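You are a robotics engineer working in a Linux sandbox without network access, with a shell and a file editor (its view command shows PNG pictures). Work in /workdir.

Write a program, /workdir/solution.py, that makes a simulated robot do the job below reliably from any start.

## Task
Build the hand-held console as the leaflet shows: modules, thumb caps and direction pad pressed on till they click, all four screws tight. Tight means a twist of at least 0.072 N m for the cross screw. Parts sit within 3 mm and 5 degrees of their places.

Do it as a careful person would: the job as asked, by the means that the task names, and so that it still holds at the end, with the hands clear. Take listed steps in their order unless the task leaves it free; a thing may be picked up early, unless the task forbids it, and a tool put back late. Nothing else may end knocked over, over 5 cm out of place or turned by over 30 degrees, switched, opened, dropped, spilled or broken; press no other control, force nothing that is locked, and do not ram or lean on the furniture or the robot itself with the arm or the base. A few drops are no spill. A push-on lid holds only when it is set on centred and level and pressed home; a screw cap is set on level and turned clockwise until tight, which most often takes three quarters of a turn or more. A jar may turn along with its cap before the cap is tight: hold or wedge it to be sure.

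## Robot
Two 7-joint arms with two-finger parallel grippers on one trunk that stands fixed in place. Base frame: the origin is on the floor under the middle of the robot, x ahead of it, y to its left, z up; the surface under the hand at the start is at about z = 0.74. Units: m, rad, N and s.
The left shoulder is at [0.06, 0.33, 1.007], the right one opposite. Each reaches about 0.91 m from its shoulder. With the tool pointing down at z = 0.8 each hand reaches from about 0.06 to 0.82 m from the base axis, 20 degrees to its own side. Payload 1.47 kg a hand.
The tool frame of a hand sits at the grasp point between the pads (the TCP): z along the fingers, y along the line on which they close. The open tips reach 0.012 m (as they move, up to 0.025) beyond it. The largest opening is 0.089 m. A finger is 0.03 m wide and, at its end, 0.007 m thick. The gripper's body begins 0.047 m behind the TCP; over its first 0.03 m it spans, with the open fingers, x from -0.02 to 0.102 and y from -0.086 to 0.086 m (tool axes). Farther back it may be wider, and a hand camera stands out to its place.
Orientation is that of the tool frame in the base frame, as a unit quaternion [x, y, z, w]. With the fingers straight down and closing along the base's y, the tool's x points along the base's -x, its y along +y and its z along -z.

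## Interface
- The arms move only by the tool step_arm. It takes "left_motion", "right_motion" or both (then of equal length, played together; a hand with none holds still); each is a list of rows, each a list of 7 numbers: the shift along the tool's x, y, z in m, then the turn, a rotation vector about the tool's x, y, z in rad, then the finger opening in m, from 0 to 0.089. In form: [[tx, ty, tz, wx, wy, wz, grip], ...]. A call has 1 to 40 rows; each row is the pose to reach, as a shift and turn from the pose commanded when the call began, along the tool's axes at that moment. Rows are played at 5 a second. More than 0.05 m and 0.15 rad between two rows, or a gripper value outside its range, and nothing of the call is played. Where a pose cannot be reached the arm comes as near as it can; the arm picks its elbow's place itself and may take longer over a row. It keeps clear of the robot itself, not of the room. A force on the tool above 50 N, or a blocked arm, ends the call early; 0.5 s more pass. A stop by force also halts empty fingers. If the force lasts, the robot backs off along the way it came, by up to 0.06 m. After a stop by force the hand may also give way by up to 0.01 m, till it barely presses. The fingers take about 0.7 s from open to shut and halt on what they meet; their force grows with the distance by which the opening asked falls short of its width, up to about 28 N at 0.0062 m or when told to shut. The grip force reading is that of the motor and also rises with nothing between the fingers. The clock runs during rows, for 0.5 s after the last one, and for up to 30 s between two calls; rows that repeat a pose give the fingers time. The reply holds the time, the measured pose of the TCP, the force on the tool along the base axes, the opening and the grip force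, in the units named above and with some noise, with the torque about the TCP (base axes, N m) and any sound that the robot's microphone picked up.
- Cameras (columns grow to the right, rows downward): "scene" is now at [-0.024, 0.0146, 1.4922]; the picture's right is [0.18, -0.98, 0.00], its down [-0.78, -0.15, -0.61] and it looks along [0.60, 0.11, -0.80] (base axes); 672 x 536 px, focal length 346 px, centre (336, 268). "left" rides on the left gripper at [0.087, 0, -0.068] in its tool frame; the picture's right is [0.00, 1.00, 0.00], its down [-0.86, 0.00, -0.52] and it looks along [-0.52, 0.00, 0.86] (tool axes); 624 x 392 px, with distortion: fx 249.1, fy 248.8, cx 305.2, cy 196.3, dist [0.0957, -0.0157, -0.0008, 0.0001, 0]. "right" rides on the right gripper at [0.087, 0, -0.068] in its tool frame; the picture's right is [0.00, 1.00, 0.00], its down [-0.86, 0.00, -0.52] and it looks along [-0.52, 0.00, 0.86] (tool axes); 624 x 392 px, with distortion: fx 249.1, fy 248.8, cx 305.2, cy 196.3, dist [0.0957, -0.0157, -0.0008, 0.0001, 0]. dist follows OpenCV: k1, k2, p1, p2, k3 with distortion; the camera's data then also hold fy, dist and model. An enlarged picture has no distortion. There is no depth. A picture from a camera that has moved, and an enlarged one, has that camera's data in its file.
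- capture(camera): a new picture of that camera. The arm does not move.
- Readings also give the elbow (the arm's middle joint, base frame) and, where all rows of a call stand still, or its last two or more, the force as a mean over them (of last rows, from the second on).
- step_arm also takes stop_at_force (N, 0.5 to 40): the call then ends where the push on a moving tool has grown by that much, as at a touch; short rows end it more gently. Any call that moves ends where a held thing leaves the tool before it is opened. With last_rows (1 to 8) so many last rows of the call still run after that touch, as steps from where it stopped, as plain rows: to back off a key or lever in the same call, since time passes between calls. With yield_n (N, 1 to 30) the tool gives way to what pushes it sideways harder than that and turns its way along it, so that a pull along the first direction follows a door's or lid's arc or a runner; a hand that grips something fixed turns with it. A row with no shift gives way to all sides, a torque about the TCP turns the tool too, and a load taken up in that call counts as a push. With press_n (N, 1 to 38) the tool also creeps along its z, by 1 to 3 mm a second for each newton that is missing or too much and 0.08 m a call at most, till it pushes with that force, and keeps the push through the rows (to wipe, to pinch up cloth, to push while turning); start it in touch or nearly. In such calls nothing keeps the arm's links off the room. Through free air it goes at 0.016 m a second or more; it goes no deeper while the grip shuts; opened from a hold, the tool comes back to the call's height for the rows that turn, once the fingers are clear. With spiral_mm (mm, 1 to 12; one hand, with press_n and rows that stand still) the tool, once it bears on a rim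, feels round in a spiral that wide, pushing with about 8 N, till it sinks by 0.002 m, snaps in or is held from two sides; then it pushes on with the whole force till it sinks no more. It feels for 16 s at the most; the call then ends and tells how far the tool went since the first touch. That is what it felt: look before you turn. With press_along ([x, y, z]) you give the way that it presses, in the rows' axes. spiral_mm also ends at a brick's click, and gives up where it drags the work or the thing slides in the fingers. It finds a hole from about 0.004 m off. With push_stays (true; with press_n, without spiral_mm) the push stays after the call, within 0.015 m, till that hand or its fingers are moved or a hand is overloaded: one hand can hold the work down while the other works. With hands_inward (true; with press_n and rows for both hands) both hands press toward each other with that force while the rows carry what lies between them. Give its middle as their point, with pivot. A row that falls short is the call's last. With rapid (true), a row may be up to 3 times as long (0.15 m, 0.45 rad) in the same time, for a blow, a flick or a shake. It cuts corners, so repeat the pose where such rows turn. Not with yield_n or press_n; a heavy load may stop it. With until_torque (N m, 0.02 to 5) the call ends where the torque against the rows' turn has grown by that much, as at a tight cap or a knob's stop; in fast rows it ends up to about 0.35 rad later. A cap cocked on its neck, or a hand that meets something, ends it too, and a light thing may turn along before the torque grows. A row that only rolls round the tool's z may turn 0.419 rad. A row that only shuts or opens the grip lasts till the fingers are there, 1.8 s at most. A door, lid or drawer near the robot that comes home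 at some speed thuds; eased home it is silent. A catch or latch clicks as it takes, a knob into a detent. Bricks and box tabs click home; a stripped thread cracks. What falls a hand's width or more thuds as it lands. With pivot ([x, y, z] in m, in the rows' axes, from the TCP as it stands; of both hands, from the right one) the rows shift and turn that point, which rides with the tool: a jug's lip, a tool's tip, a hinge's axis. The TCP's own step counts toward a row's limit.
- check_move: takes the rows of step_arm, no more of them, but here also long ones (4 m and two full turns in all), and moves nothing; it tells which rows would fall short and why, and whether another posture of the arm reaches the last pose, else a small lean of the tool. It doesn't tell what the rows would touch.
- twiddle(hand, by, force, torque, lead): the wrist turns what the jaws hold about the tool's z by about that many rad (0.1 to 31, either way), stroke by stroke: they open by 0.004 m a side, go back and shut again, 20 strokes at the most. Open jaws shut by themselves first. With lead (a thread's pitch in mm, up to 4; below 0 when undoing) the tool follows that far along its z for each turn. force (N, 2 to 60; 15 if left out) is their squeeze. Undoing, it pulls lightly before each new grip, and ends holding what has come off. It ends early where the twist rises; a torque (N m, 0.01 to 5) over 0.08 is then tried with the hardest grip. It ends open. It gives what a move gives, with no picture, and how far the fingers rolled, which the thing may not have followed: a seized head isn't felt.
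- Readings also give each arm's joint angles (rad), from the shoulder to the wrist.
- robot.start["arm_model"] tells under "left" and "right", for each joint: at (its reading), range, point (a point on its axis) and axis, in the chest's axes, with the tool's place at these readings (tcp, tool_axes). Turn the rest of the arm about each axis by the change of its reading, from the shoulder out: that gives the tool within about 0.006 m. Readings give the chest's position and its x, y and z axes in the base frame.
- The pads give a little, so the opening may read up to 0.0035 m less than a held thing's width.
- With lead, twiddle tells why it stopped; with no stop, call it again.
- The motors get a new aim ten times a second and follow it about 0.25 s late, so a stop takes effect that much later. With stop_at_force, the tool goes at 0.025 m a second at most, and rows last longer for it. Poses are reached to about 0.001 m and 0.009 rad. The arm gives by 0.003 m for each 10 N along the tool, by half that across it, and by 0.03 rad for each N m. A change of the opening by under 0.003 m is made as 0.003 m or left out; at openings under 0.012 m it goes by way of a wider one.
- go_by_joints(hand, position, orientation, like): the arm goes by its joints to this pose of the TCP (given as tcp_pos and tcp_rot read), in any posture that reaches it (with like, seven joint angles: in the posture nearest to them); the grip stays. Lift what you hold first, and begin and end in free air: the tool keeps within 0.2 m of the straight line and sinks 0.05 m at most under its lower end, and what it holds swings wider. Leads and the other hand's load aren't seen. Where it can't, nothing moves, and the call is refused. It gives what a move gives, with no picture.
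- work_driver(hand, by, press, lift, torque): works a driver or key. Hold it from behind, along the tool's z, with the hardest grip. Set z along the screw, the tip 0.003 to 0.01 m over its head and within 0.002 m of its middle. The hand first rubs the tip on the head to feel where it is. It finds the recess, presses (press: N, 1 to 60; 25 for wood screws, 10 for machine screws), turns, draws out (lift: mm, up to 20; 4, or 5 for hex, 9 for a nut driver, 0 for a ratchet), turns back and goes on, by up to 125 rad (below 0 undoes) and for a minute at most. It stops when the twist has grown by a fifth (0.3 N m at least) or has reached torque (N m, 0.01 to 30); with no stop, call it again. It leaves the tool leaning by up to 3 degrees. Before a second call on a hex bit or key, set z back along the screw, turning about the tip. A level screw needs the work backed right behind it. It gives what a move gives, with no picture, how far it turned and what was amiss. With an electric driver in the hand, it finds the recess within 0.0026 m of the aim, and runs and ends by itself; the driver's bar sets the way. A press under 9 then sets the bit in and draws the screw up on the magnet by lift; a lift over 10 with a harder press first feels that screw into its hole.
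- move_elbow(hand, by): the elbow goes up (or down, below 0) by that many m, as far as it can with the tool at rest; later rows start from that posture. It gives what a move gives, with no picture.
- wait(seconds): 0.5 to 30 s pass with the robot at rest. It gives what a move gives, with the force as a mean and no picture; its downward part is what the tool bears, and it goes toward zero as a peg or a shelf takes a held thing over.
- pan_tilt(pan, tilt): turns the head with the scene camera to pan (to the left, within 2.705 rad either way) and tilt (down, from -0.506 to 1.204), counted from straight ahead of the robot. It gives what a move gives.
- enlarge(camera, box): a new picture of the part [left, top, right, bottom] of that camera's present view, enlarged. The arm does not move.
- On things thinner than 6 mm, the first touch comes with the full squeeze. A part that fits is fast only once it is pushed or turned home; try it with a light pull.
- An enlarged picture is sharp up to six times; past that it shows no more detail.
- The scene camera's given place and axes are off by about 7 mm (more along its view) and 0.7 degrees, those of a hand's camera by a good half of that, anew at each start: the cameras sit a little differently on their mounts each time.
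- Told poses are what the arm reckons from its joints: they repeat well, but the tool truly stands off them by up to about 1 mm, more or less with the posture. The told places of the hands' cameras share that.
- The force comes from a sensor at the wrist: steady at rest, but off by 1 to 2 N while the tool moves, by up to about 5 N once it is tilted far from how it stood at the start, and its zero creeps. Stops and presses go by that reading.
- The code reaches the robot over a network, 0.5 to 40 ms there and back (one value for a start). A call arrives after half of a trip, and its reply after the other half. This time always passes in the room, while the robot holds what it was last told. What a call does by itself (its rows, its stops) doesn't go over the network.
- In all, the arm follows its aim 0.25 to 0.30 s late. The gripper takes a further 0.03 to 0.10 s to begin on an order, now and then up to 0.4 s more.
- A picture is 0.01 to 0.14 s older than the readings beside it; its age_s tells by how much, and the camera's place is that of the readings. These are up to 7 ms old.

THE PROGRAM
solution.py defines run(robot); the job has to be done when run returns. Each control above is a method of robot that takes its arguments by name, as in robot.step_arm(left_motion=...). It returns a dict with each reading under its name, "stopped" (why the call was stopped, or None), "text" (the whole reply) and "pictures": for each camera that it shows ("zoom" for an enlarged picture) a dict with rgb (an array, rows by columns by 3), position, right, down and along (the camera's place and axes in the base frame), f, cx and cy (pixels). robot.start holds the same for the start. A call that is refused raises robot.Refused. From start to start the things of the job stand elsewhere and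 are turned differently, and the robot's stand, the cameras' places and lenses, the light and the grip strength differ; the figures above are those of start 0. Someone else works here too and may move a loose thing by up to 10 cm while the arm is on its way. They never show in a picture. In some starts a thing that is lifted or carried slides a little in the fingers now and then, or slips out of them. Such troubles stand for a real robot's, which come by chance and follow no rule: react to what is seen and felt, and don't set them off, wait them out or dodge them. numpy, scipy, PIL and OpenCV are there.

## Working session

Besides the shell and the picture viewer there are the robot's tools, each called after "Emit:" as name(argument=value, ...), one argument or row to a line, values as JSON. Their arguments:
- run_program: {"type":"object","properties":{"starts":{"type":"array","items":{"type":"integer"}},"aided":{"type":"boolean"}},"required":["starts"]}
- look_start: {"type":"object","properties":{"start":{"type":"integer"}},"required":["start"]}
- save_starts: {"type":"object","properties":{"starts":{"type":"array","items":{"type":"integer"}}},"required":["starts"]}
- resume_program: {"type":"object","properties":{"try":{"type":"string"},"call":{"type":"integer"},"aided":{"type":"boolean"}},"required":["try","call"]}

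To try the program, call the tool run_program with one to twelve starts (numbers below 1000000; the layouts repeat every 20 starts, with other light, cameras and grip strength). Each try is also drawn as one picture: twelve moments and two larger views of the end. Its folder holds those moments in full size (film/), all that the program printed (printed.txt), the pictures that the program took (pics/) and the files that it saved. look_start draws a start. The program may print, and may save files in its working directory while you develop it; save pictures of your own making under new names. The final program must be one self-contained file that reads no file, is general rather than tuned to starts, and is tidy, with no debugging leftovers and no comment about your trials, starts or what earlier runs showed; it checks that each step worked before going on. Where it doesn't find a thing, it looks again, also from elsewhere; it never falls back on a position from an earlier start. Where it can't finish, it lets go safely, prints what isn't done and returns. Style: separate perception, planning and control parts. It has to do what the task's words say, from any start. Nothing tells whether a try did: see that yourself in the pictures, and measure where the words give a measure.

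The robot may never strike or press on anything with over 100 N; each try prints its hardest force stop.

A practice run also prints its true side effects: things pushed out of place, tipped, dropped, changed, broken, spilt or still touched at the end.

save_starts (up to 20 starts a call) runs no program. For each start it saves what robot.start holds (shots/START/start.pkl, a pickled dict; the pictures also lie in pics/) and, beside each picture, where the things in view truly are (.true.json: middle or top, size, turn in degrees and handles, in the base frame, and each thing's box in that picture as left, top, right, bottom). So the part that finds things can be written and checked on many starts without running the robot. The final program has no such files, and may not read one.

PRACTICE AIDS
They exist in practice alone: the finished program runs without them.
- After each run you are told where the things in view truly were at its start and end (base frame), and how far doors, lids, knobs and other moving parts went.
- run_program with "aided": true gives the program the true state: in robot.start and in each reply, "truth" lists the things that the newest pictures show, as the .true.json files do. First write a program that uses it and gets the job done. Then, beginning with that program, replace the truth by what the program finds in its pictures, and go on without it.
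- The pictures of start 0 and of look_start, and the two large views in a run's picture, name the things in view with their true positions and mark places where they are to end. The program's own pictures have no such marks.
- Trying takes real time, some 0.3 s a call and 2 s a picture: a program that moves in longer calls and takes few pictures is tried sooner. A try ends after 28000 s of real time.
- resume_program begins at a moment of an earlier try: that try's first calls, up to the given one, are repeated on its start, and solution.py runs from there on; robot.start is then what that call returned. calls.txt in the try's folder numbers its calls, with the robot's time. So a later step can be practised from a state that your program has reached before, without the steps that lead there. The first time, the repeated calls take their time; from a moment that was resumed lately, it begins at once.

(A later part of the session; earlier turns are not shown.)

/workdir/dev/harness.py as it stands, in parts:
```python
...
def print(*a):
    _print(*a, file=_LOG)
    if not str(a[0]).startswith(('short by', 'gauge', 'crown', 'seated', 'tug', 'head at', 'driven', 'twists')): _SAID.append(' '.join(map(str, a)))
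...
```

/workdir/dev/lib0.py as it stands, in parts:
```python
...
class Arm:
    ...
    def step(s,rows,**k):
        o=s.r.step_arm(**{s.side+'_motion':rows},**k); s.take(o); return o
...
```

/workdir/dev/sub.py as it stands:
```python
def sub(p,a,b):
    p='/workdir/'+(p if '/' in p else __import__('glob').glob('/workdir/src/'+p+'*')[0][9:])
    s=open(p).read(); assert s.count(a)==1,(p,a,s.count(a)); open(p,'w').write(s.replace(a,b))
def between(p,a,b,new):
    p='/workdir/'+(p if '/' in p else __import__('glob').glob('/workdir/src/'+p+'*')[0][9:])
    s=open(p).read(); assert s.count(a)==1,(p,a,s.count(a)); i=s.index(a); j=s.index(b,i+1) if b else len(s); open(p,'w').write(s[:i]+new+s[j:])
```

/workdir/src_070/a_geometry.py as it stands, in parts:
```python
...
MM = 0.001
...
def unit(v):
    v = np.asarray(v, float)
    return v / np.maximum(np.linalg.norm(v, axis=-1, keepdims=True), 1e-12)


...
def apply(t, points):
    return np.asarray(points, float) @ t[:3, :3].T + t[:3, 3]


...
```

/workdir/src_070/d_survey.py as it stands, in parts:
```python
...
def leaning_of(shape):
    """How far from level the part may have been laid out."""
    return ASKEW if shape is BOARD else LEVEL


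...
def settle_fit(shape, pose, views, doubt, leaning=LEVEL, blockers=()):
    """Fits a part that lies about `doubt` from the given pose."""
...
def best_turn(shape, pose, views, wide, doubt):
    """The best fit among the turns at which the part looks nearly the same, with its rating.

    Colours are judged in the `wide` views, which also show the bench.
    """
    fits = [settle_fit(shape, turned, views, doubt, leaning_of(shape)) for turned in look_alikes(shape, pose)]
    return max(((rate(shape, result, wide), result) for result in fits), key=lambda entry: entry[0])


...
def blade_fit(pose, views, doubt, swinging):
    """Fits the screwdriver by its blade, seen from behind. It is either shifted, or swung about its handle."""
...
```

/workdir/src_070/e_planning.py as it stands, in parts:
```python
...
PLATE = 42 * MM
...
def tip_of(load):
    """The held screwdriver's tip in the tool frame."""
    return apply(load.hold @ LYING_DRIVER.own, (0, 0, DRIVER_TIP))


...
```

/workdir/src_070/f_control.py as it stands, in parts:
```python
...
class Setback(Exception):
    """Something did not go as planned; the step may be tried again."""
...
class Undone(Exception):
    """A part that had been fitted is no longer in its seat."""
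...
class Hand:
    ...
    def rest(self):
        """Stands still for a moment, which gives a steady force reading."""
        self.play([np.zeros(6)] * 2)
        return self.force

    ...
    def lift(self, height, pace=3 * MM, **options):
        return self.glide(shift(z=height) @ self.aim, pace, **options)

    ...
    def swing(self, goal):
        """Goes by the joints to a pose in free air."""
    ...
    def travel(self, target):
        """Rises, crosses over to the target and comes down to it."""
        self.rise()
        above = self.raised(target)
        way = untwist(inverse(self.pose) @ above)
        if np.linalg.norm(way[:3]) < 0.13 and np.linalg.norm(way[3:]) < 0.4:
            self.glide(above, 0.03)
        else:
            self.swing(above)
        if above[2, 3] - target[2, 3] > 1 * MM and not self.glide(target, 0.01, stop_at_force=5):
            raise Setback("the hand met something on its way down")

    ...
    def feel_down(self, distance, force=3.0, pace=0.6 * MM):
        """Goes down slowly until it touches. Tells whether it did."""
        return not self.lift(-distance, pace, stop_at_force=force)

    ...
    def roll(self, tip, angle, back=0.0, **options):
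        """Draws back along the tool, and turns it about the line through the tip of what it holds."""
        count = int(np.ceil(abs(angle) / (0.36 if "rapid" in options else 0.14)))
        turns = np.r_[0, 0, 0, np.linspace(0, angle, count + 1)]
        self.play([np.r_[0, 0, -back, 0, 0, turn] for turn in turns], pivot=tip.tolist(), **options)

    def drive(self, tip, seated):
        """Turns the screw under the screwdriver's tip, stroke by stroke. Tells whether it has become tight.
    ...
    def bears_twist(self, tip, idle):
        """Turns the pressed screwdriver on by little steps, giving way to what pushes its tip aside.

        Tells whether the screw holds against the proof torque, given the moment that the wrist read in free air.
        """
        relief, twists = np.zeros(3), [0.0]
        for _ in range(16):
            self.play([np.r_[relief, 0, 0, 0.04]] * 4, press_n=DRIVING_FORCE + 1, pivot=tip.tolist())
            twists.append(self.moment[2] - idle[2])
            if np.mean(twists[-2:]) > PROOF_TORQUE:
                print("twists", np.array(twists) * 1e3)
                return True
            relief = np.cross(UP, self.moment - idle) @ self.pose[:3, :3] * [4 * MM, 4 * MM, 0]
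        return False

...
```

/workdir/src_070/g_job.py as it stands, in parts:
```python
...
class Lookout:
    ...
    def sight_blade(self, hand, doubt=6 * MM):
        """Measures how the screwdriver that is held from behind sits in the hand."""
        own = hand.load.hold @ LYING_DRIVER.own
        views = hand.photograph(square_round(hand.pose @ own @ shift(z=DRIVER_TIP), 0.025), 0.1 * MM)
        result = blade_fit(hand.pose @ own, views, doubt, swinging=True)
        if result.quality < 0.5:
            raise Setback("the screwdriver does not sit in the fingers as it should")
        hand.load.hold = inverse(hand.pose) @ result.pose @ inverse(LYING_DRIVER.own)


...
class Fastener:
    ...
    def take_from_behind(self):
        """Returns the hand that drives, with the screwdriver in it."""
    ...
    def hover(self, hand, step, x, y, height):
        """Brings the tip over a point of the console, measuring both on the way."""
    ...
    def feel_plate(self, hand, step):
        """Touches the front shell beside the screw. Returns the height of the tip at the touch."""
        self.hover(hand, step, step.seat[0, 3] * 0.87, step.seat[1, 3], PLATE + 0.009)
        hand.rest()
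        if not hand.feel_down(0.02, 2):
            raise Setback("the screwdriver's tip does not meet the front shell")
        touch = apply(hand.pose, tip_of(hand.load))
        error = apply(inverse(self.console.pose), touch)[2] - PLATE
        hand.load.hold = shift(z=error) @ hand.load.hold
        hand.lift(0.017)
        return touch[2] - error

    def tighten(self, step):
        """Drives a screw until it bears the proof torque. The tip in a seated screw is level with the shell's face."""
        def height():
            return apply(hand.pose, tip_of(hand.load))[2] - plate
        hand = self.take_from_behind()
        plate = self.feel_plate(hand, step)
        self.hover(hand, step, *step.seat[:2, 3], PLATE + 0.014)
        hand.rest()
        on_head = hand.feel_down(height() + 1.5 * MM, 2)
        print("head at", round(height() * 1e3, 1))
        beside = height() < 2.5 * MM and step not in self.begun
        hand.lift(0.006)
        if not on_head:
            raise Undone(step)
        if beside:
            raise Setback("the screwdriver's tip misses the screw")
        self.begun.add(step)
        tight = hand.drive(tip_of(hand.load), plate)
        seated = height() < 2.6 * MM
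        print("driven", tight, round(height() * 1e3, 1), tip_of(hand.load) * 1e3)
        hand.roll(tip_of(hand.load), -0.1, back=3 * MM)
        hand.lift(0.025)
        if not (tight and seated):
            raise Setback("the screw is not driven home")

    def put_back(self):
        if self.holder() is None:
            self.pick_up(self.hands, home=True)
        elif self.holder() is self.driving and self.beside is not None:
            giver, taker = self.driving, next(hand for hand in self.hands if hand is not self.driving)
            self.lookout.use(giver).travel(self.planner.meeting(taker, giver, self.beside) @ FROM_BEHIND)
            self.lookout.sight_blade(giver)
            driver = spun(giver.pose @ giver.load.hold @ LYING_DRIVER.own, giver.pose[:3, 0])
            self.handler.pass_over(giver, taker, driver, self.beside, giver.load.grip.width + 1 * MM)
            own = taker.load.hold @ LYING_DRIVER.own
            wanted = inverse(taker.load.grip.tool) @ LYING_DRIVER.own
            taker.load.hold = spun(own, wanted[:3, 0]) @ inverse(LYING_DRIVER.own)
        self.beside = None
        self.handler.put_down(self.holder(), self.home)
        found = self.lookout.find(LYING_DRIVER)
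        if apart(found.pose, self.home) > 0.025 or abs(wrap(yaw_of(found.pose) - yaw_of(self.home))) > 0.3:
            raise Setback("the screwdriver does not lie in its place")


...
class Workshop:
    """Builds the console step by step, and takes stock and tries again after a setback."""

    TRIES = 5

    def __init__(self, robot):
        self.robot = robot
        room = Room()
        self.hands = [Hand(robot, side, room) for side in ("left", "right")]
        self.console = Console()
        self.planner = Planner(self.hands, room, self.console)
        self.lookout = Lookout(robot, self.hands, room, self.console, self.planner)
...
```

```bash
cd /workdir; for r in runs/071_*; do echo $r; grep -hE "driven|setback|head at" $r/printed.txt | cut -c1-110 | awk '{printf "%s | ", $0} END {print ""}' | cut -c1-1500; done 2>&1 | head -60
```

```text
runs/071_start100

runs/071_start101

runs/071_start102
setback: no amplifier module is to be seen | setback: the processor module slipped out of the fingers | 
runs/071_start103
setback: the front shell slipped out of the fingers | 
runs/071_start104
setback: the battery slipped out of the fingers | setback: the battery does not sit in its place | setback: the main board slipped out of the fingers | setback: the screen slipped out of the fingers | setback: the screen slipped out of the fingers | setback: the screen slipped out of the fingers | setback: the screw is not driven home | setback: the screw is not driven home | setback: the screw is not driven home | 
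runs/071_start105
setback: the battery slipped out of the fingers | setback: the screen slipped out of the fingers | setback: the screen slipped out of the fingers | setback: the screwdriver slipped out of the fingers | setback: the screw is not driven home | 
runs/071_start106
setback: the direction pad is no longer where it was | 
runs/071_start107
setback: the battery slipped out of the fingers | setback: the screw is not driven home | setback: the screw is not driven home | setback: the direction pad slipped out of the fingers | 
runs/071_start108
setback: the front shell slipped out of the fingers | setback: the screw slipped out of the fingers | setback: the screw is not driven home | setback: the screw is not driven home | setback: the screw is not driven home | 
runs/071_start109

runs/071_start110
setback: the processor module is no longer where it was | 
runs/071_start111
```

```bash
cd /workdir; grep -n "def blade_fit" -B1 -A25 src/d_survey.py; grep -n "FROM_BEHIND\|def tip_of\|HANDLE_WIDTH\|DRIVER_TIP" src/*.py | head -30; grep -n "def settle_fit" -A16 src/d_survey.py; cat dev/harness.py | head -120
```

```text
261-
262:def blade_fit(pose, views, doubt, swinging):
263-    """Fits the screwdriver by its blade, seen from behind. It is either shifted, or swung about its handle."""
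264-    pivot = shift(z=0.07)
265-    play = doubt + 1.5 * MM
266-    spread = [play, play, 0.3 * MM] + [play / 0.17 if swinging else 0.002] * 2 + [1e-4]
267-    starts = [pose @ (pivot @ turn_y(-x / 0.17) @ turn_x(y / 0.17) @ inverse(pivot) if swinging else shift(x, y))
268-              for x in np.arange(-doubt, doubt + 1e-6, 1.5 * MM) for y in (0, -2.5 * MM, 2.5 * MM)]
269-    fits = [fit(BLADE, start, views, spread, np.array([1.5, 1, 0.6, 0.4]) * MM) for start in starts]
270-    tip = shift(z=DRIVER_TIP)
271-    return max(fits, key=lambda result: result.quality + 2 * tip_contrast(result.pose, views)
272-               - 20 * np.linalg.norm((result.pose @ tip - pose @ tip)[:3, 3]))
273-
274-
275-def bounds(shape, pose, margin):
276-    """The corners of a box round the part."""
277-    signs = np.array(list(itertools.product((-0.5, 0.5), (-0.5, 0.5), (0, 1))))
278-    return apply(pose, signs * (shape.size + [2 * margin, 2 * margin, 0]))
279-
280-
281-def square_round(pose, reach):
282-    return pose[:3, 3] + reach * np.array([(1, 1, 0), (1, -1, 0), (-1, 1, 0), (-1, -1, 0)])
283-
284-
285-class Clutter:
286-    """What lies round a part, from close pictures: sharp edges and colours that are not its own."""
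287-
src/b_models.py:301:DRIVER_TIP = -103.3 * MM
src/d_survey.py:270:    tip = shift(z=DRIVER_TIP)
src/e_planning.py:382:FROM_BEHIND = shift(z=74.5 * MM) @ turn_x(np.pi)
src/e_planning.py:383:HANDLE_WIDTH = 32 * MM
src/e_planning.py:386:def tip_of(load):
src/e_planning.py:388:    return apply(load.hold @ LYING_DRIVER.own, (0, 0, DRIVER_TIP))
src/e_planning.py:596:        tip = apply(inverse(FROM_BEHIND), (0, 0, DRIVER_TIP))
src/e_planning.py:608:                       for hand, tool in ((side_hand, beside), (rear_hand, FROM_BEHIND)) for back in (0, 0.1))
src/g_job.py:343:        views = hand.photograph(square_round(hand.pose @ own @ shift(z=DRIVER_TIP), 0.025), 0.1 * MM)
src/g_job.py:431:                driver = self.lookout.sight_offered(taker, giver, driver, from_behind=tool is FROM_BEHIND)
src/g_job.py:638:            self.handler.pass_over(giver, self.driving, driver, FROM_BEHIND, HANDLE_WIDTH)
src/g_job.py:697:            self.lookout.use(giver).travel(self.planner.meeting(taker, giver, self.beside) @ FROM_BEHIND)
165:def settle_fit(shape, pose, views, doubt, leaning=LEVEL, blockers=()):
166-    """Fits a part that lies about `doubt` from the given pose."""
167-    rise = 0.006 if leaning > 0.05 else 0.0012
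168-    swing = 1e-4 if shape.period == 0 else 2 * doubt / shape.radius
169-    spread = [2 * doubt, 2 * doubt, rise, leaning, leaning, swing]
170-    pixel = min(np.linalg.norm(view.eye - pose[:3, 3]) / view.focal for view in views)
171-    last = max(0.4 * MM, 1.5 * pixel)
172-    reaches = np.geomspace(max(doubt, last) * (2 if leaning > 0.05 else 1), last, 6 if leaning > 0.05 else 4)
173-    if not isinstance(shape, Lying):
174-        return fit(shape, pose, views, spread, reaches, blockers)
175-    spread = [rise, 2 * doubt, 2 * doubt, min(swing, 0.2), leaning, 1e-4]
176-    result = max((fit(shape.body, pose @ shift(x * MM, y * MM) @ shape.own, views, spread, reaches, blockers)
177-                  for x, y in ((0, 0), (0.5, 0), (-0.5, 0), (0, 0.5), (0, -0.5))), key=lambda r: r.quality)
178-    if leaning > 0.05 or tilt_of(pose) > TILTED:
179-        result.pose = result.pose @ inverse(shape.own)
180-    else:
181-        middle, axis = result.pose[:3, 3], result.pose[:3, 2]


# ---------------- dev harness
import sys, glob, pickle, time, traceback, os, re
np.set_printoptions(precision=2, suppress=True, linewidth=220)
_LOG = open('log.txt', 'w', buffering=1)
_print = print
def print(*a):
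    _print(*a, file=_LOG)
    if not str(a[0]).startswith(('short by', 'gauge', 'crown', 'seated', 'tug', 'head at', 'driven', 'twists')): _SAID.append(' '.join(map(str, a)))
_SAID = []
def log(*a): _print(*a, file=_LOG)
def fmt(X): return '(%.1f %.1f %.1f yaw %.1f tilt %.1f)' % (*(X[:3, 3] * 1e3), np.degrees(yaw_of(X)), np.degrees(tilt_of(X)))
SHAPES = {s.name + ('*' if s in (SCREW, DRIVER, BLADE) else ''): s for s in globals().values() if isinstance(s, Shape)}
class Spy:
    def __init__(s, r, n=0): s.r = r; s.n = n; s.start = r.start; s.Refused = r.Refused; s.t = time.time(); s.truth = {}; s.pics = 0
    def __getattr__(s, name):
        f = getattr(s.r, name)
        def call(**k):
            t = time.time()
            try: o = f(**k)
            except s.Refused as e: log('  REFUSED', name, e); s.n += COUNT_REFUSED; raise
            s.n += 1
            for x in o.get('truth', []) or []: s.truth.setdefault(x['name'], []).append(x)
            if name in ('enlarge', 'capture'):
                for p in o['pictures'].values(): p['n'] = s.n
                return o
            side = k.get('hand') or ('left' if 'left_motion' in k else 'right')
            rows = k.get(side + '_motion'); rest = {a: b for a, b in k.items() if not a.endswith('motion') and a not in ('hand', 'position', 'orientation', 'like')}
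            extra = ' | '.join(l for l in o['text'].split('\n') if l.strip() and not re.match(r'(time|left_|right_|chest|head pan|truth|left joints allow|right joints allow)', l))
            R = Rotation.from_quat(o[side + '_tcp_rot']).as_matrix()
            log('  #%d t%.0f r%.1f %s %s' % (s.n, o['time'], time.time() - t, name[:4], side[0]), '%dx%s' % (len(rows), np.array(rows[-1]) * 1e3) if rows else np.array(o[side + '_joint angles']), rest or '',
                'p', np.array(o[side + '_tcp_pos']) * 1e3, 'F', np.array(o[side + '_force']), 'M', np.array(o[side + '_moment']) * 1e3, 'w%.1f g%.0f' % (o[side + '_grip_width'] * 1e3, o[side + '_grasp_force']), extra[:400], 'STOP:' + o['stopped'] if o.get('stopped') else '')
            return o
        return call
COUNT_REFUSED = 1
_view = View.__init__
def _vinit(s, picture, *a, **k): _view(s, picture, *a, **k); s.n = picture.get('n', 0); s.picture = picture
View.__init__ = _vinit
_FITS = []
_T0 = time.time()
def _show(x): return x.name if isinstance(x, Shape) else x.side if isinstance(x, Hand) else x.shape.name if isinstance(x, (Step, Found)) else fmt(x) if getattr(x, 'shape', 0) == (4, 4) else ('way %.2f %s' % (x.cost, x.hand.side if x.hand else '') + (' w%.0f gcost %.2f %s' % (x.grip.width * 1e3, x.grip.cost, 'odd tilt %.0f rest %.0f' % (np.degrees(np.pi - tilt_of(x.start @ x.grip.tool)), np.degrees(tilt_of(x.grip.rest))) if isinstance(x.grip, OddGrip) else '') if x.grip else '') + (' to ' + fmt(x.goal) if x.goal is not None else '')) if isinstance(x, Way) else ''
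def _wrap(C, name):
    f = getattr(C, name)
    def g(s, *a, **k):
        if C is not Planner: log('>', name, *map(_show, a), '[%.0fs]' % (time.time() - _T0))
        r = f(s, *a, **k)
        if C is Planner and getattr(a[1], 'clutter', 0) is not None: log('>', name, _show(r))
        return r
    setattr(C, name, g)
for _C in (Workshop, Lookout, Handler, Fitter, Fastener):
    for _n in [n for n in vars(_C) if n[0] != '_' and n not in ('use', 'snaps', 'clicked', 'photograph_seat', 'holder', 'tip_height', 'persist', 'tasks', 'fitting', 'driver_back', 'work_through', 'hover_over') and not n.startswith('sight') and callable(getattr(_C, n))]: _wrap(_C, _n)
_wrap(Planner, 'to_seat'); _wrap(Planner, 'to_relay')
_depth = [0]
def _spyfit(name):
    f = globals()[name]
    def g(shape, *a, **k):
        _depth[0] += 1
        try: r = f(shape, *a, **k)
        finally: _depth[0] -= 1
        if _depth[0] == 0:
            views = sum(a[0], []) if name == 'recognise_tumbled' else next(x for x in a if isinstance(x, list) and x and isinstance(x[0], View))
            rating, res = (r[0] if r else (0, None)) if isinstance(r, list) else r if isinstance(r, tuple) else (-1, r)
            if res is not None and len(views[0].covers):
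                log('   ', name, shape.name, [v.n for v in views], fmt(res.pose), 'q%.2f s%.0f' % (res.quality, res.support), 'rating %.2f' % rating if rating >= 0 else '',
                    'moved', untwist(inverse(a[1]) @ res.pose @ inverse(a[0])) * 1e3 if name == 'held_fit' else untwist(inverse(a[0]) @ res.pose) * 1e3 if getattr(a[0], 'shape', 0) == (4, 4) else '')
                if len(views[0].covers): _FITS.append((name, [n for n, x in SHAPES.items() if x is shape][0], res.pose, a[0] if getattr(a[0], 'shape', 0) == (4, 4) else None, [(v.n, {k: x for k, x in v.picture.items() if k != 'rgb'}, v.mount, v.covers) for v in views]))
        return r
    globals()[name] = g
for _n in ('fit', 'settle_fit', 'track', 'best_turn', 'recognise', 'held_fit', 'seated_fit', 'recognise_tumbled'): _spyfit(_n)
_bf = blade_fit
def blade_fit(pose, views, doubt, swinging):
    _depth[0] += 1
    try: r = _bf(pose, views, doubt, swinging)
    finally: _depth[0] -= 1
    log('    blade_fit', [v.n for v in views], 'q%.2f c%.2f' % (r.quality, tip_contrast(r.pose, views)), 'tip moved', apply(inverse(pose) @ r.pose, (0, 0, DRIVER_TIP)) * 1e3 + [0, 0, 103.3])
    _FITS.append(('blade', 'blade*', r.pose, pose, [(v.n, {k: x for k, x in v.picture.items() if k != 'rgb'}, v.mount, v.covers) for v in views]))
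    return r
_cm = camera_mount
def camera_mount(s):
    r = _cm(s); log('    mount', untwist(r[0]) * 1e3, fmt(r[1]), np.array(r[2]) * 1e3); return r
_hm = head_mount
def head_mount(l):
    r = _hm(l); log('    head', untwist(r) * 1e3, len(l)); return r
class _P(pickle.Pickler):
    def persistent_id(s, o):
        if isinstance(o, Spy): return ('robot',)
        if isinstance(o, Shape): return ('shape', [n for n, x in SHAPES.items() if x is o][0])
        if isinstance(o, Survey): return ('survey', [v.picture for v in o.views], o.views[0].mount)
        if isinstance(o, type) and o.__name__ in globals() and globals()[o.__name__] is o and o.__module__ == Workshop.__module__: return ('class', o.__name__)
def checkpoint(shop, tag):
    with open('ck_%s.pkl' % tag, 'wb') as f: _P(f).dump((shop.robot.n, shop))
    log('CHECKPOINT', tag, 'call', shop.robot.n)
def restore(robot, path):
    spy = Spy(robot)
    class U(pickle.Unpickler):
        def persistent_load(s, p):
            return spy if p[0] == 'robot' else SHAPES[p[1]] if p[0] == 'shape' else globals()[p[1]] if p[0] == 'class' else Survey([View(x, *p[2:]) for x in p[1]], BENCH)
    spy.n, shop = U(open(path, 'rb')).load()
    return shop
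def resume(robot, path, n=None):
    shop = restore(robot, glob.glob('/workdir/runs/' + path)[0])
    if n: shop.robot.n = n
    if not hasattr(shop, 'handler'):
        shop.handler = Handler(shop.planner, shop.lookout)
        shop.fitter = Fitter(shop.console, shop.planner, shop.lookout, shop.handler)
        shop.fastener = Fastener(shop.hands, shop.console, shop.planner, shop.lookout, shop.handler)
    if not hasattr(shop.lookout, 'landmarks'): shop.lookout.landmarks = []; shop.lookout.room.half_width = 0.225
    for h in shop.hands:
        if not hasattr(h.arm, 'barred'): a = h.arm; a.barred = []; a.posts = np.array([a.shoulder, a.shoulder * [1, -1, 1], a.shoulder * [-1, 0, 1]])[:, :2]
    if not hasattr(shop.lookout, 'once_free'): shop.lookout.once_free = 0.0; shop.lookout.room.survey = shop.lookout.survey
    if not hasattr(shop.fitter, 'snaps_before'): shop.fitter.snaps_before = {}; shop.fastener.begun = set()
    if 'left_tcp_pos' in robot.start:
        for h in shop.hands: h.note(robot.start); h.centre, h.moves = h.reading, 1
    return shop
def go(shop, first=0, last=99):
    tasks = shop.tasks(); persist = Workshop.persist
    def logged(s, action, arguments):
        k = next((k for k, t in enumerate(tasks) if t[1] == action and t[2] == arguments), None)
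        if k is not None: log('TASK', k, tasks[k][0])
```

```bash
cd /workdir; for r in runs/071_start10{0,4,5,7,8}; do echo $r; grep -hE "^(driven|setback|head at|twists|TASK 1[3-7])|blade_fit" $r/log.txt | grep -v "^setback: the [bmsf][acr]" | sed -n '/TASK 13/,$p' | grep -v blade_fit | cut -c1-130 | awk '{printf "%s | ", $0} END {print ""}' | cut -c1-2600; done 2>&1 | head -60
```

```text
runs/071_start100
TASK 13 tighten a screw | head at 7.0 | twists [  0.  50.  80. 110. 110. 130.] | driven True 0.7 [ -0.18   0.76 179.25] | TASK 14 tighten a screw | head at 5.7 | twists [  0.  20.  60.  40.  60.  90. 100. 110. 110. 150.] | driven True 0.1 [ -1.07   0.51 179.33] | TASK 15 tighten a screw | head at 6.2 | twists [  0.  20.  90. 100. 120. 130.] | driven True 0.9 [ -2.24   0.12 177.78] | TASK 16 tighten a screw | head at 6.4 | twists [  0.  10.  70.  90. 100. 120. 120. 150.] | driven True 0.6 [ -4.14  -0.33 177.45] | TASK 17 put the screwdriver back | 
runs/071_start104
TASK 13 tighten a screw | head at 5.9 | twists [  0.  20.  40. 100. 100. 100. 120. 150.] | driven True 0.4 [  3.37   0.7  178.7 ] | TASK 14 tighten a screw | head at 6.4 | twists [  0.  40. 100.  70. 110. 130. 150.] | driven True 0.8 [  2.19   0.36 179.22] | TASK 15 tighten a screw | head at 5.9 | driven False 6.9 [  1.76   0.15 179.3 ] | head at 3.8 | driven False 3.4 [  1.86   0.03 183.47] | head at 3.6 | twists [  0.  40.  40.  90. 110. 130. 140.] | driven True 2.3 [  1.9   -0.08 184.62] | TASK 16 tighten a screw | head at 7.0 | driven False 4.0 [  1.51  -0.12 190.54] | head at 2.3 | twists [  0.  60.  80.  80. 100. 120. 140.] | driven True 0.7 [  0.14  -0.12 193.22] | TASK 17 put the screwdriver back | 
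runs/071_start105
TASK 13 tighten a screw | head at 6.5 | twists [  0.  10.  80. 100. 110. 130. 160.] | driven True 0.4 [  0.42  -0.48 177.47] | TASK 14 tighten a screw | head at 7.0 | twists [  0.  20.  70.  80.  90. 100. 110. 130. 130.] | driven True 0.8 [ -1.81  -0.56 177.09] | TASK 15 tighten a screw | head at 5.7 | twists [  0.  10.  10.  60.  90. 100. 100. 130. 140.] | driven True 0.2 [ -5.16   0.   179.73] | TASK 16 tighten a screw | head at 6.9 | driven False -4.1 [ -6.82  -0.02 176.67] | head at 4.5 | twists [  0.  20.  20.  40.  70. 110. 110. 140.] | driven True 0.2 [  0.16  -0.61 172.61] | TASK 17 put the screwdriver back | 
runs/071_start107
TASK 13 tighten a screw | head at 5.9 | driven False 2.7 [  0.18   0.2  178.9 ] | head at 2.7 | twists [  0.  80.  90.  80. 120. 130.] | driven True 1.3 [ -6.92   0.07 181.93] | TASK 14 tighten a screw | head at 6.8 | twists [  0.  10.  30.  70. 100. 120.  80. 130. 150.] | driven True 1.2 [-10.05   0.35 183.52] | TASK 15 tighten a screw | head at 6.0 | twists [  0.  30.  80.  80.  90.  90. 120. 100.  50. 150. 150.] | driven True 4.0 [-11.61   0.16 183.29] | head at 1.8 | twists [  0. -20.  20.  20. 240.] | driven True 0.6 [-16.53   0.19 188.27] | TASK 16 tighten a screw | head at 6.3 | twists [  0.  20.  20. 110. 140.] | driven True 0.4 [-16.42  -0.07 187.86] | TASK 17 put the screwdriver back | setback: the direction pad slipped out of the fingers | 
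runs/071_start108
TASK 13 tighten a screw | head at 8.3 | twists [  0.  40.  90. 100. 100. 130. 140.] | driven True 0.8 [ -3.06   1.19 181.51] | TASK 14 tighten a screw | head at 8.1 | twists [  0.  40. 100. 110. 130. 150.] | driven True 1.5 [ -6.02   0.54 181.  ] | TASK 15 tighten a screw | head at 7.6 | twists [  0.  30.  30. 100. 120. 150.] | driven True 0.9 [ -7.47   0.2  180.  ] | TASK 16 tighten a screw | head at 7.3 | driven False 9.5 [ -7.92   0.16 180.12] | head at 4.0 | twists [  0.  20.  70. 100. 100. 140. 140.] | driven True 4.4 [ -9.45   0.53 185.29] | head at 2.1 | twists [  0.   0.  30. 210. 220.] | driven True 3.7 [-11.36   0.53 191.7 ] | head at 1.8 | twists [  0.   0.  50. 250.] | driven True 0.6 [-11.6    0.58 194.47] | TASK 17 put the screwdriver back | 
```

```bash
cd /workdir; cat > /tmp/e1.py <<'EOF'
exec(open('dev/sub.py').read())
sub('d_', '''    fits = [settle_fit(shape, turned, views, doubt, leaning_of(shape)) for turned in look_alikes(shape, pose)]
''', '''    fits = [settle_fit(shape, turned, views, reach, leaning_of(shape))
            for turned in look_alikes(shape, pose) for reach in {doubt, max(doubt, 1.3 * MM)}]
''')
sub('f_', '''            self.swing(above)
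''', '''            self.swing(above)
            self.rest()
''')
sub('f_', '''            twists.append(self.moment[2] - idle[2])
''', '''            twists.append((idle - self.moment) @ self.pose[:3, :3] @ unit(tip))
''')
sub('g_', '''        result = blade_fit(hand.pose @ own, views, doubt, swinging=True)
        if result.quality < 0.5:
            raise Setback("the screwdriver does not sit in the fingers as it should")
''', '''        fits = (blade_fit(hand.pose @ own, views, reach, swinging=True) for reach in (doubt, 16 * MM))
        result = next((result for result in fits if result.quality >= 0.5), None)
        if result is None:
            raise Setback("the screwdriver does not sit in the fingers as it should")
''')
sub('g_', '''        self.hover(hand, step, step.seat[0, 3] * 0.87, step.seat[1, 3], PLATE + 0.009)
        hand.rest()
        if not hand.feel_down(0.02, 2):
''', '''        self.hover(hand, step, step.seat[0, 3] * 0.87, step.seat[1, 3], PLATE + 0.018)
        hand.rest()
        if not hand.feel_down(0.03, 2):
''')
between('g_', '    def tighten(self, step):', '    def put_back(self):', '''    def tighten(self, step):
        """Drives a screw until it bears the proof torque. The tip in a seated screw is level with the shell's face.

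        Where it seems not to be, the screwdriver may have slid in the fingers, so its length is felt anew.
        """
        def height(tool):
            return apply(tool, tip_of(hand.load))[2] - plate
        hand = self.take_from_behind()
        plate = self.feel_plate(hand, step)
        self.hover(hand, step, *step.seat[:2, 3], PLATE + 0.014)
        hand.rest()
        on_head = hand.feel_down(height(hand.pose) + 1.5 * MM, 2)
        print("head at", round(height(hand.pose) * 1e3, 1))
        beside = height(hand.pose) < 2.5 * MM and step not in self.begun
        hand.lift(0.006)
        if not on_head:
            raise Undone(step)
        if beside:
            raise Setback("the screwdriver's tip misses the screw")
        self.begun.add(step)
        tight, driven = hand.drive(tip_of(hand.load), plate), hand.pose
        print("driven", tight, round(height(driven) * 1e3, 1), tip_of(hand.load) * 1e3)
        hand.roll(tip_of(hand.load), -0.1, back=3 * MM)
        hand.lift(0.025)
        if tight and height(driven) > 2.6 * MM:
            plate = self.feel_plate(hand, step)
            print("driven anew", round(height(driven) * 1e3, 1), tip_of(hand.load) * 1e3)
        if not (tight and height(driven) <= 2.6 * MM):
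            raise Setback("the screw is not driven home")

''')
sub('g_', 'TRIES = 5', 'TRIES = 9')
EOF
python3 /tmp/e1.py; cat dev/sub.py; grep -n "def tighten" -A34 src/g_job.py | tail -8; cat dev/m15.py; ./mk m1
```

```text
def sub(p,a,b):
    p='/workdir/'+(p if '/' in p else __import__('glob').glob('/workdir/src/'+p+'*')[0][9:])
    s=open(p).read(); assert s.count(a)==1,(p,a,s.count(a)); open(p,'w').write(s.replace(a,b))
def between(p,a,b,new):
    p='/workdir/'+(p if '/' in p else __import__('glob').glob('/workdir/src/'+p+'*')[0][9:])
    s=open(p).read(); assert s.count(a)==1,(p,a,s.count(a)); i=s.index(a); j=s.index(b,i+1) if b else len(s); open(p,'w').write(s[:i]+new+s[j:])
695-        if not (tight and height(driven) <= 2.6 * MM):
696-            raise Setback("the screw is not driven home")
697-
698-    def put_back(self):
699-        if self.holder() is None:
700-            self.pick_up(self.hands, home=True)
701-        elif self.holder() is self.driving and self.beside is not None:
702-            giver, taker = self.driving, next(hand for hand in self.hands if hand is not self.driving)
def main(robot):
    name, k, last, seed, plan = open('/workdir/dev/ck.txt').read().split(None, 4)
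    shop = resume(robot, '%s*/ck_%s.pkl' % (name, k))
    dropping(shop, eval(plan), int(seed))
    go(shop, int(k) + 1, int(last))
```

```bash
cd /workdir; sed -n '120,200p' dev/harness.py; cat dev/m1.py; ls runs | tail -32 | tr '\n' ' '
```

```text
        if k is not None: log('TASK', k, tasks[k][0])
        ok = persist(s, action, arguments)
        if k is not None and ok: checkpoint(s, k)
        return ok
    Workshop.persist = logged
    rest = shop.work_through(tasks[first:last + 1])
    print('FAILED ' + rest[0][0] if rest else 'DONE')
    Workshop.persist = persist
    if last == 99: shop.stand_down()
def run(robot):
    try: main(robot)
    except Exception: log(traceback.format_exc()); _SAID.append(" < ".join(f.name for f in traceback.extract_tb(sys.exc_info()[2])[::-1] if f.name != "g") + " " + repr(sys.exc_info()[1]))
    pickle.dump(_FITS, open('fits.pkl', 'wb'))
    _print('\n'.join(_SAID)[-1500:])
def dropping(shop, plan, seed, lean=(-0.3, 0.9), over=0.6):
    """dev: lets parts fall on purpose. plan: {part name: number of drops for each step}"""
    rng = np.random.default_rng(seed); count = {}
    offer = Fitter.offer
    def dropper(s, hand, step, seat):
        if count.get(step, 0) >= plan.get(step.shape.name, 0): return offer(s, hand, step, seat)
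        count[step] = count.get(step, 0) + 1
        load = hand.load; big = step.shape.radius > 0.04
        for _ in range(200):
            if rng.random() < over: p = apply(s.console.pose, (rng.uniform(-.13, .13), rng.uniform(-.07, .07), 0))
            else:
                p = load.source[:3, 3] + rng.uniform(.1, .9) * (s.console.pose[:3, 3] - load.source[:3, 3])
            tool = hand.pose @ turn_z(rng.uniform(-.5, .5)) @ turn_y(rng.uniform(*lean) * (.15 if big else 1)) @ turn_x(rng.uniform(-.3, .3) * (.3 if big else 1))
            mid = apply(tool @ load.hold, load.shape.middle)
            tool = shift(p[0] - mid[0], p[1] - mid[1], -0.2) @ tool
            tool = hand.raised(tool)
            if hand.arm.strain(tool) < 2 and hand.room.admits(tool, .089) and p[0] > s.lookout.survey.front_edge() + .085: break
        hand.travel(tool)
        pose = hand.pose @ load.hold; hand.load = None
        log('DROP', step.shape.name, fmt(pose), 'in console', fmt(inverse(s.console.pose) @ pose))
        hand.set_fingers(min(WIDE_OPEN, hand.width + 0.03))
        raise Slip(load.shape, pose)
    Fitter.offer = dropper
    travel = Hand.travel; left = [plan.get('screwdriver', 0)]; seen = set()
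    def carrying(hand, target):
        load = hand.load; f = shop.fastener
        phase = (len(f.begun) > 0, )
        if load is not None and load.shape is LYING_DRIVER and load.width < .0295 and count.get(phase, 0) < left[0] and np.linalg.norm(target[:3, 3] - hand.pose[:3, 3]) > .1:
            count[phase] = count.get(phase, 0) + 1
            way = untwist(inverse(hand.pose) @ target)
            for _ in range(50):
                tool = hand.raised(hand.pose @ twist(way * rng.uniform(.1, 1)))
                if hand.arm.strain(tool) < 4 and hand.room.admits(tool, .089): break
            travel(hand, tool)
            pose = hand.pose @ load.hold; hand.load = None
            log('DROP driver', fmt(pose), 'in console', fmt(inverse(shop.console.pose) @ pose))
            hand.set_fingers(min(WIDE_OPEN, hand.width + 0.03))
            raise Slip(load.shape, pose)
        return travel(hand, target)
    Hand.travel = carrying
    Workshop.TRIES = 4 + max(plan.values())
    find = Lookout.find
    def strict(s, shape):
        try: return find(s, shape)
        except Setback as e:
            if 'to be seen' in str(e): raise RuntimeError(str(e))
            raise
    Lookout.find = strict
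def main(robot):
    go(Workshop(Spy(robot)))
059_start41 059_start42 059_start43 059_start46 059_start53 059_start56 059_start57 059_start58 059_start69 060_start53 061_start53 062_start53 063_start53 064_start53 065_start53 066_start53 067_start53 068_start53 069_start53 070_start53 071_start100 071_start101 071_start102 071_start103 071_start104 071_start105 071_start106 071_start107 071_start108 071_start109 071_start110 071_start111 
```

```bash
cd /workdir; echo "059_start53 6 8 1 {'screen':2,'front shell':2}" > dev/ck.txt; ./mk m15
```

```text
(no output)
```

Emit:
resume_program(
  try="059_start53",
  call=550,
)

```text
start 53: the program ran to its end; ended at 1242 s after 411 calls; force stops 0; side effects: none; picture: runs/072_start53/film.png
truly, at the start (base frame, m): beige back shell middle [0.614, 0.165, 0.76], turned -90.0 degrees; silver flat battery middle [0.536, -0.179, 0.745], turned -34.0 degrees; green main board middle [0.75, 0.169, 0.77], turned 79.0 degrees; black screen middle [0.707, 0.435, 0.757], turned -91.0 degrees; teal front shell middle [0.5, 0.457, 0.754], turned -108.0 degrees; round speaker middle [0.484, 0.128, 0.744], turned -74.0 degrees; round speaker middle [0.48, 0.075, 0.744], turned -75.0 degrees; blue processor module middle [0.535, -0.038, 0.747], turned 59.0 degrees; red amplifier module middle [0.449, -0.102, 0.747], turned 110.0 degrees; black thumb cap middle [0.644, -0.022, 0.748], turned 33.0 degrees; black thumb cap middle [0.601, -0.117, 0.748], turned 19.0 degrees; orange direction pad middle [0.441, -0.218, 0.747], turned -169.0 degrees; cross screw middle [0.424, 0.106, 0.744], turned 108.0 degrees; cross screw middle [0.71, -0.194, 0.744], turned -3.0 degrees; cross screw middle [0.594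, -0.242, 0.744], turned 24.0 degrees; cross screw middle [0.554, -0.104, 0.744], turned -143.0 degrees
truly, at the end (base frame, m): beige back shell middle [0.333, -0.074, 0.76], turned -89.0 degrees; silver flat battery middle [0.341, -0.073, 0.748], turned -89.0 degrees; green main board middle [0.337, -0.073, 0.769], turned -89.0 degrees; black screen middle [0.337, -0.074, 0.774], turned -89.0 degrees; teal front shell middle [0.334, -0.074, 0.769], turned -89.0 degrees; round speaker middle [0.303, -0.132, 0.747], turned -43.0 degrees; round speaker middle [0.302, -0.016, 0.747], turned -45.0 degrees; blue processor module middle [0.337, -0.049, 0.763], turned -89.0 degrees; red amplifier module middle [0.338, -0.106, 0.763], turned -89.0 degrees; black thumb cap middle [0.644, -0.022, 0.748], turned 33.0 degrees; black thumb cap middle [0.601, -0.117, 0.748], turned 19.0 degrees; orange direction pad middle [0.441, -0.218, 0.747], turned -169.0 degrees; cross screw middle [0.423, 0.106, 0.744], turned 143.0 degrees; cross screw middle [0.71, -0.194, 0.744], turned -3.0 degrees; cross screw middle [0.594, -0.242, 0.744], turned 24.0 degrees; cross screw middle [0.554, -0.104, 0.744], turned -143.0 degrees
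setback: the screen slipped out of the fingers
setback: the screen slipped out of the fingers
setback: the front shell slipped out of the fingers
setback: the front shell slipped out of the fingers
DONE
```

```bash
cd /workdir; ./ev 072_start53 60 170
```

```text
1:TASK 7 fit the screen
6:> find_on_bench screen [340s]
18: best_turn screen [560..] (705.6 434.7 754.2 yaw 88.9 tilt 0.2) q0.97 s173 rating 0.97
19:> to_seat way 0.20 left w58 gcost 0.00 to (338.7 -71.5 769.8 yaw 90.3 tilt 0.3)
36:DROP screen (547.0 218.8 808.9 yaw -94.0 tilt 3.9) in console (-289.0 213.6 72.2 yaw -4.3 tilt 3.6)
38:setback: the screen slipped out of the fingers
59: RT screen [586..] (545.8 218.8 740.2 yaw 86.1 tilt 0.3) q0.98 s582 rating 0.98
65: RT screen [595..] (545.8 218.7 740.5 yaw 86.0 tilt 0.3) q0.98 s536 rating 0.98
66:> to_seat way 0.20 left w58 gcost 0.00 to (336.3 -72.5 771.4 yaw 90.0 tilt 0.0)
83:DROP screen (372.4 -28.4 809.0 yaw 97.2 tilt 4.3) in console (-44.0 40.0 69.2 yaw -172.8 tilt 4.3)
85:setback: the screen slipped out of the fingers
106: RT screen [627..] (405.2 -24.6 748.3 yaw 90.0 tilt 16.9) q0.98 s572 rating 0.98
112: RT screen [636..] (405.1 -24.8 748.5 yaw 89.9 tilt 16.9) q0.94 s418 rating 0.94
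113:> to_seat way inf 
114:> look_over_bench [428s]
122:> to_relay way 23.36 left w58 gcost 1.20 to (496.0 -20.0 740.0 yaw -150.0 tilt 0.0)
159: best_turn screen [692..] (495.6 -20.1 740.4 yaw 30.0 tilt 0.1) q1.00 s167 rating 1.00
160:> to_seat way 0.18 left w58 gcost 0.00 to (336.2 -72.5 771.5 yaw 90.0 tilt 0.1)
198:CHECKPOINT 7 call 730
199:TASK 8 fit the front shell
204:> find_on_bench front shell [492s]
212: best_turn front shell [736..] (498.6 457.6 739.9 yaw -108.1 tilt 0.2) q0.87 s437 rating 0.87
213:> to_seat way 2.26 left w32 gcost 0.00 to (331.3 -72.0 753.9 yaw -89.5 tilt 0.2)
231:DROP front shell (352.5 -2.8 815.8 yaw -120.9 tilt 4.3) in console (-69.1 21.6 75.9 yaw -31.4 tilt 4.1)
233:setback: the front shell slipped out of the fingers
254: RT front shell [763..] (350.8 -2.2 763.9 yaw -125.8 tilt 10.7) q0.88 s1391 rating 0.88
260: RT front shell [772..] (350.9 -2.1 763.8 yaw -125.8 tilt 10.5) q0.90 s1483 rating 0.90
261:> look_over_bench [562s]
304: best_turn front shell [826..] (502.7 75.7 740.0 yaw -90.2 tilt 0.1) q0.87 s479 rating 0.87
305:> to_seat way 2.14 left w32 gcost 0.00 to (331.3 -72.4 754.1 yaw -89.7 tilt 0.1)
322:DROP front shell (359.6 -48.9 812.6 yaw -63.9 tilt 3.0) in console (-23.4 28.4 72.5 yaw 25.9 tilt 3.0)
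324:setback: the front shell slipped out of the fingers
349: RT front shell [858..] (356.1 -49.6 777.8 yaw -66.9 tilt 17.3) q0.87 s1729 rating 0.87
355: RT front shell [867..] (356.2 -49.7 777.9 yaw -66.9 tilt 17.3) q0.88 s1838 rating 0.88
356:> look_over_bench [672s]
397: best_turn front shell [919..] (535.9 52.0 740.2 yaw 30.1 tilt 0.1) q0.92 s498 rating 0.92
398:> to_seat way 2.14 left w32 gcost 0.00 to (331.5 -72.2 753.6 yaw -89.7 tilt 0.0)
437:CHECKPOINT 8 call 961
```

```bash
cd /workdir; ./mk m1; cp -r src src_073
```

```text
(no output)
```

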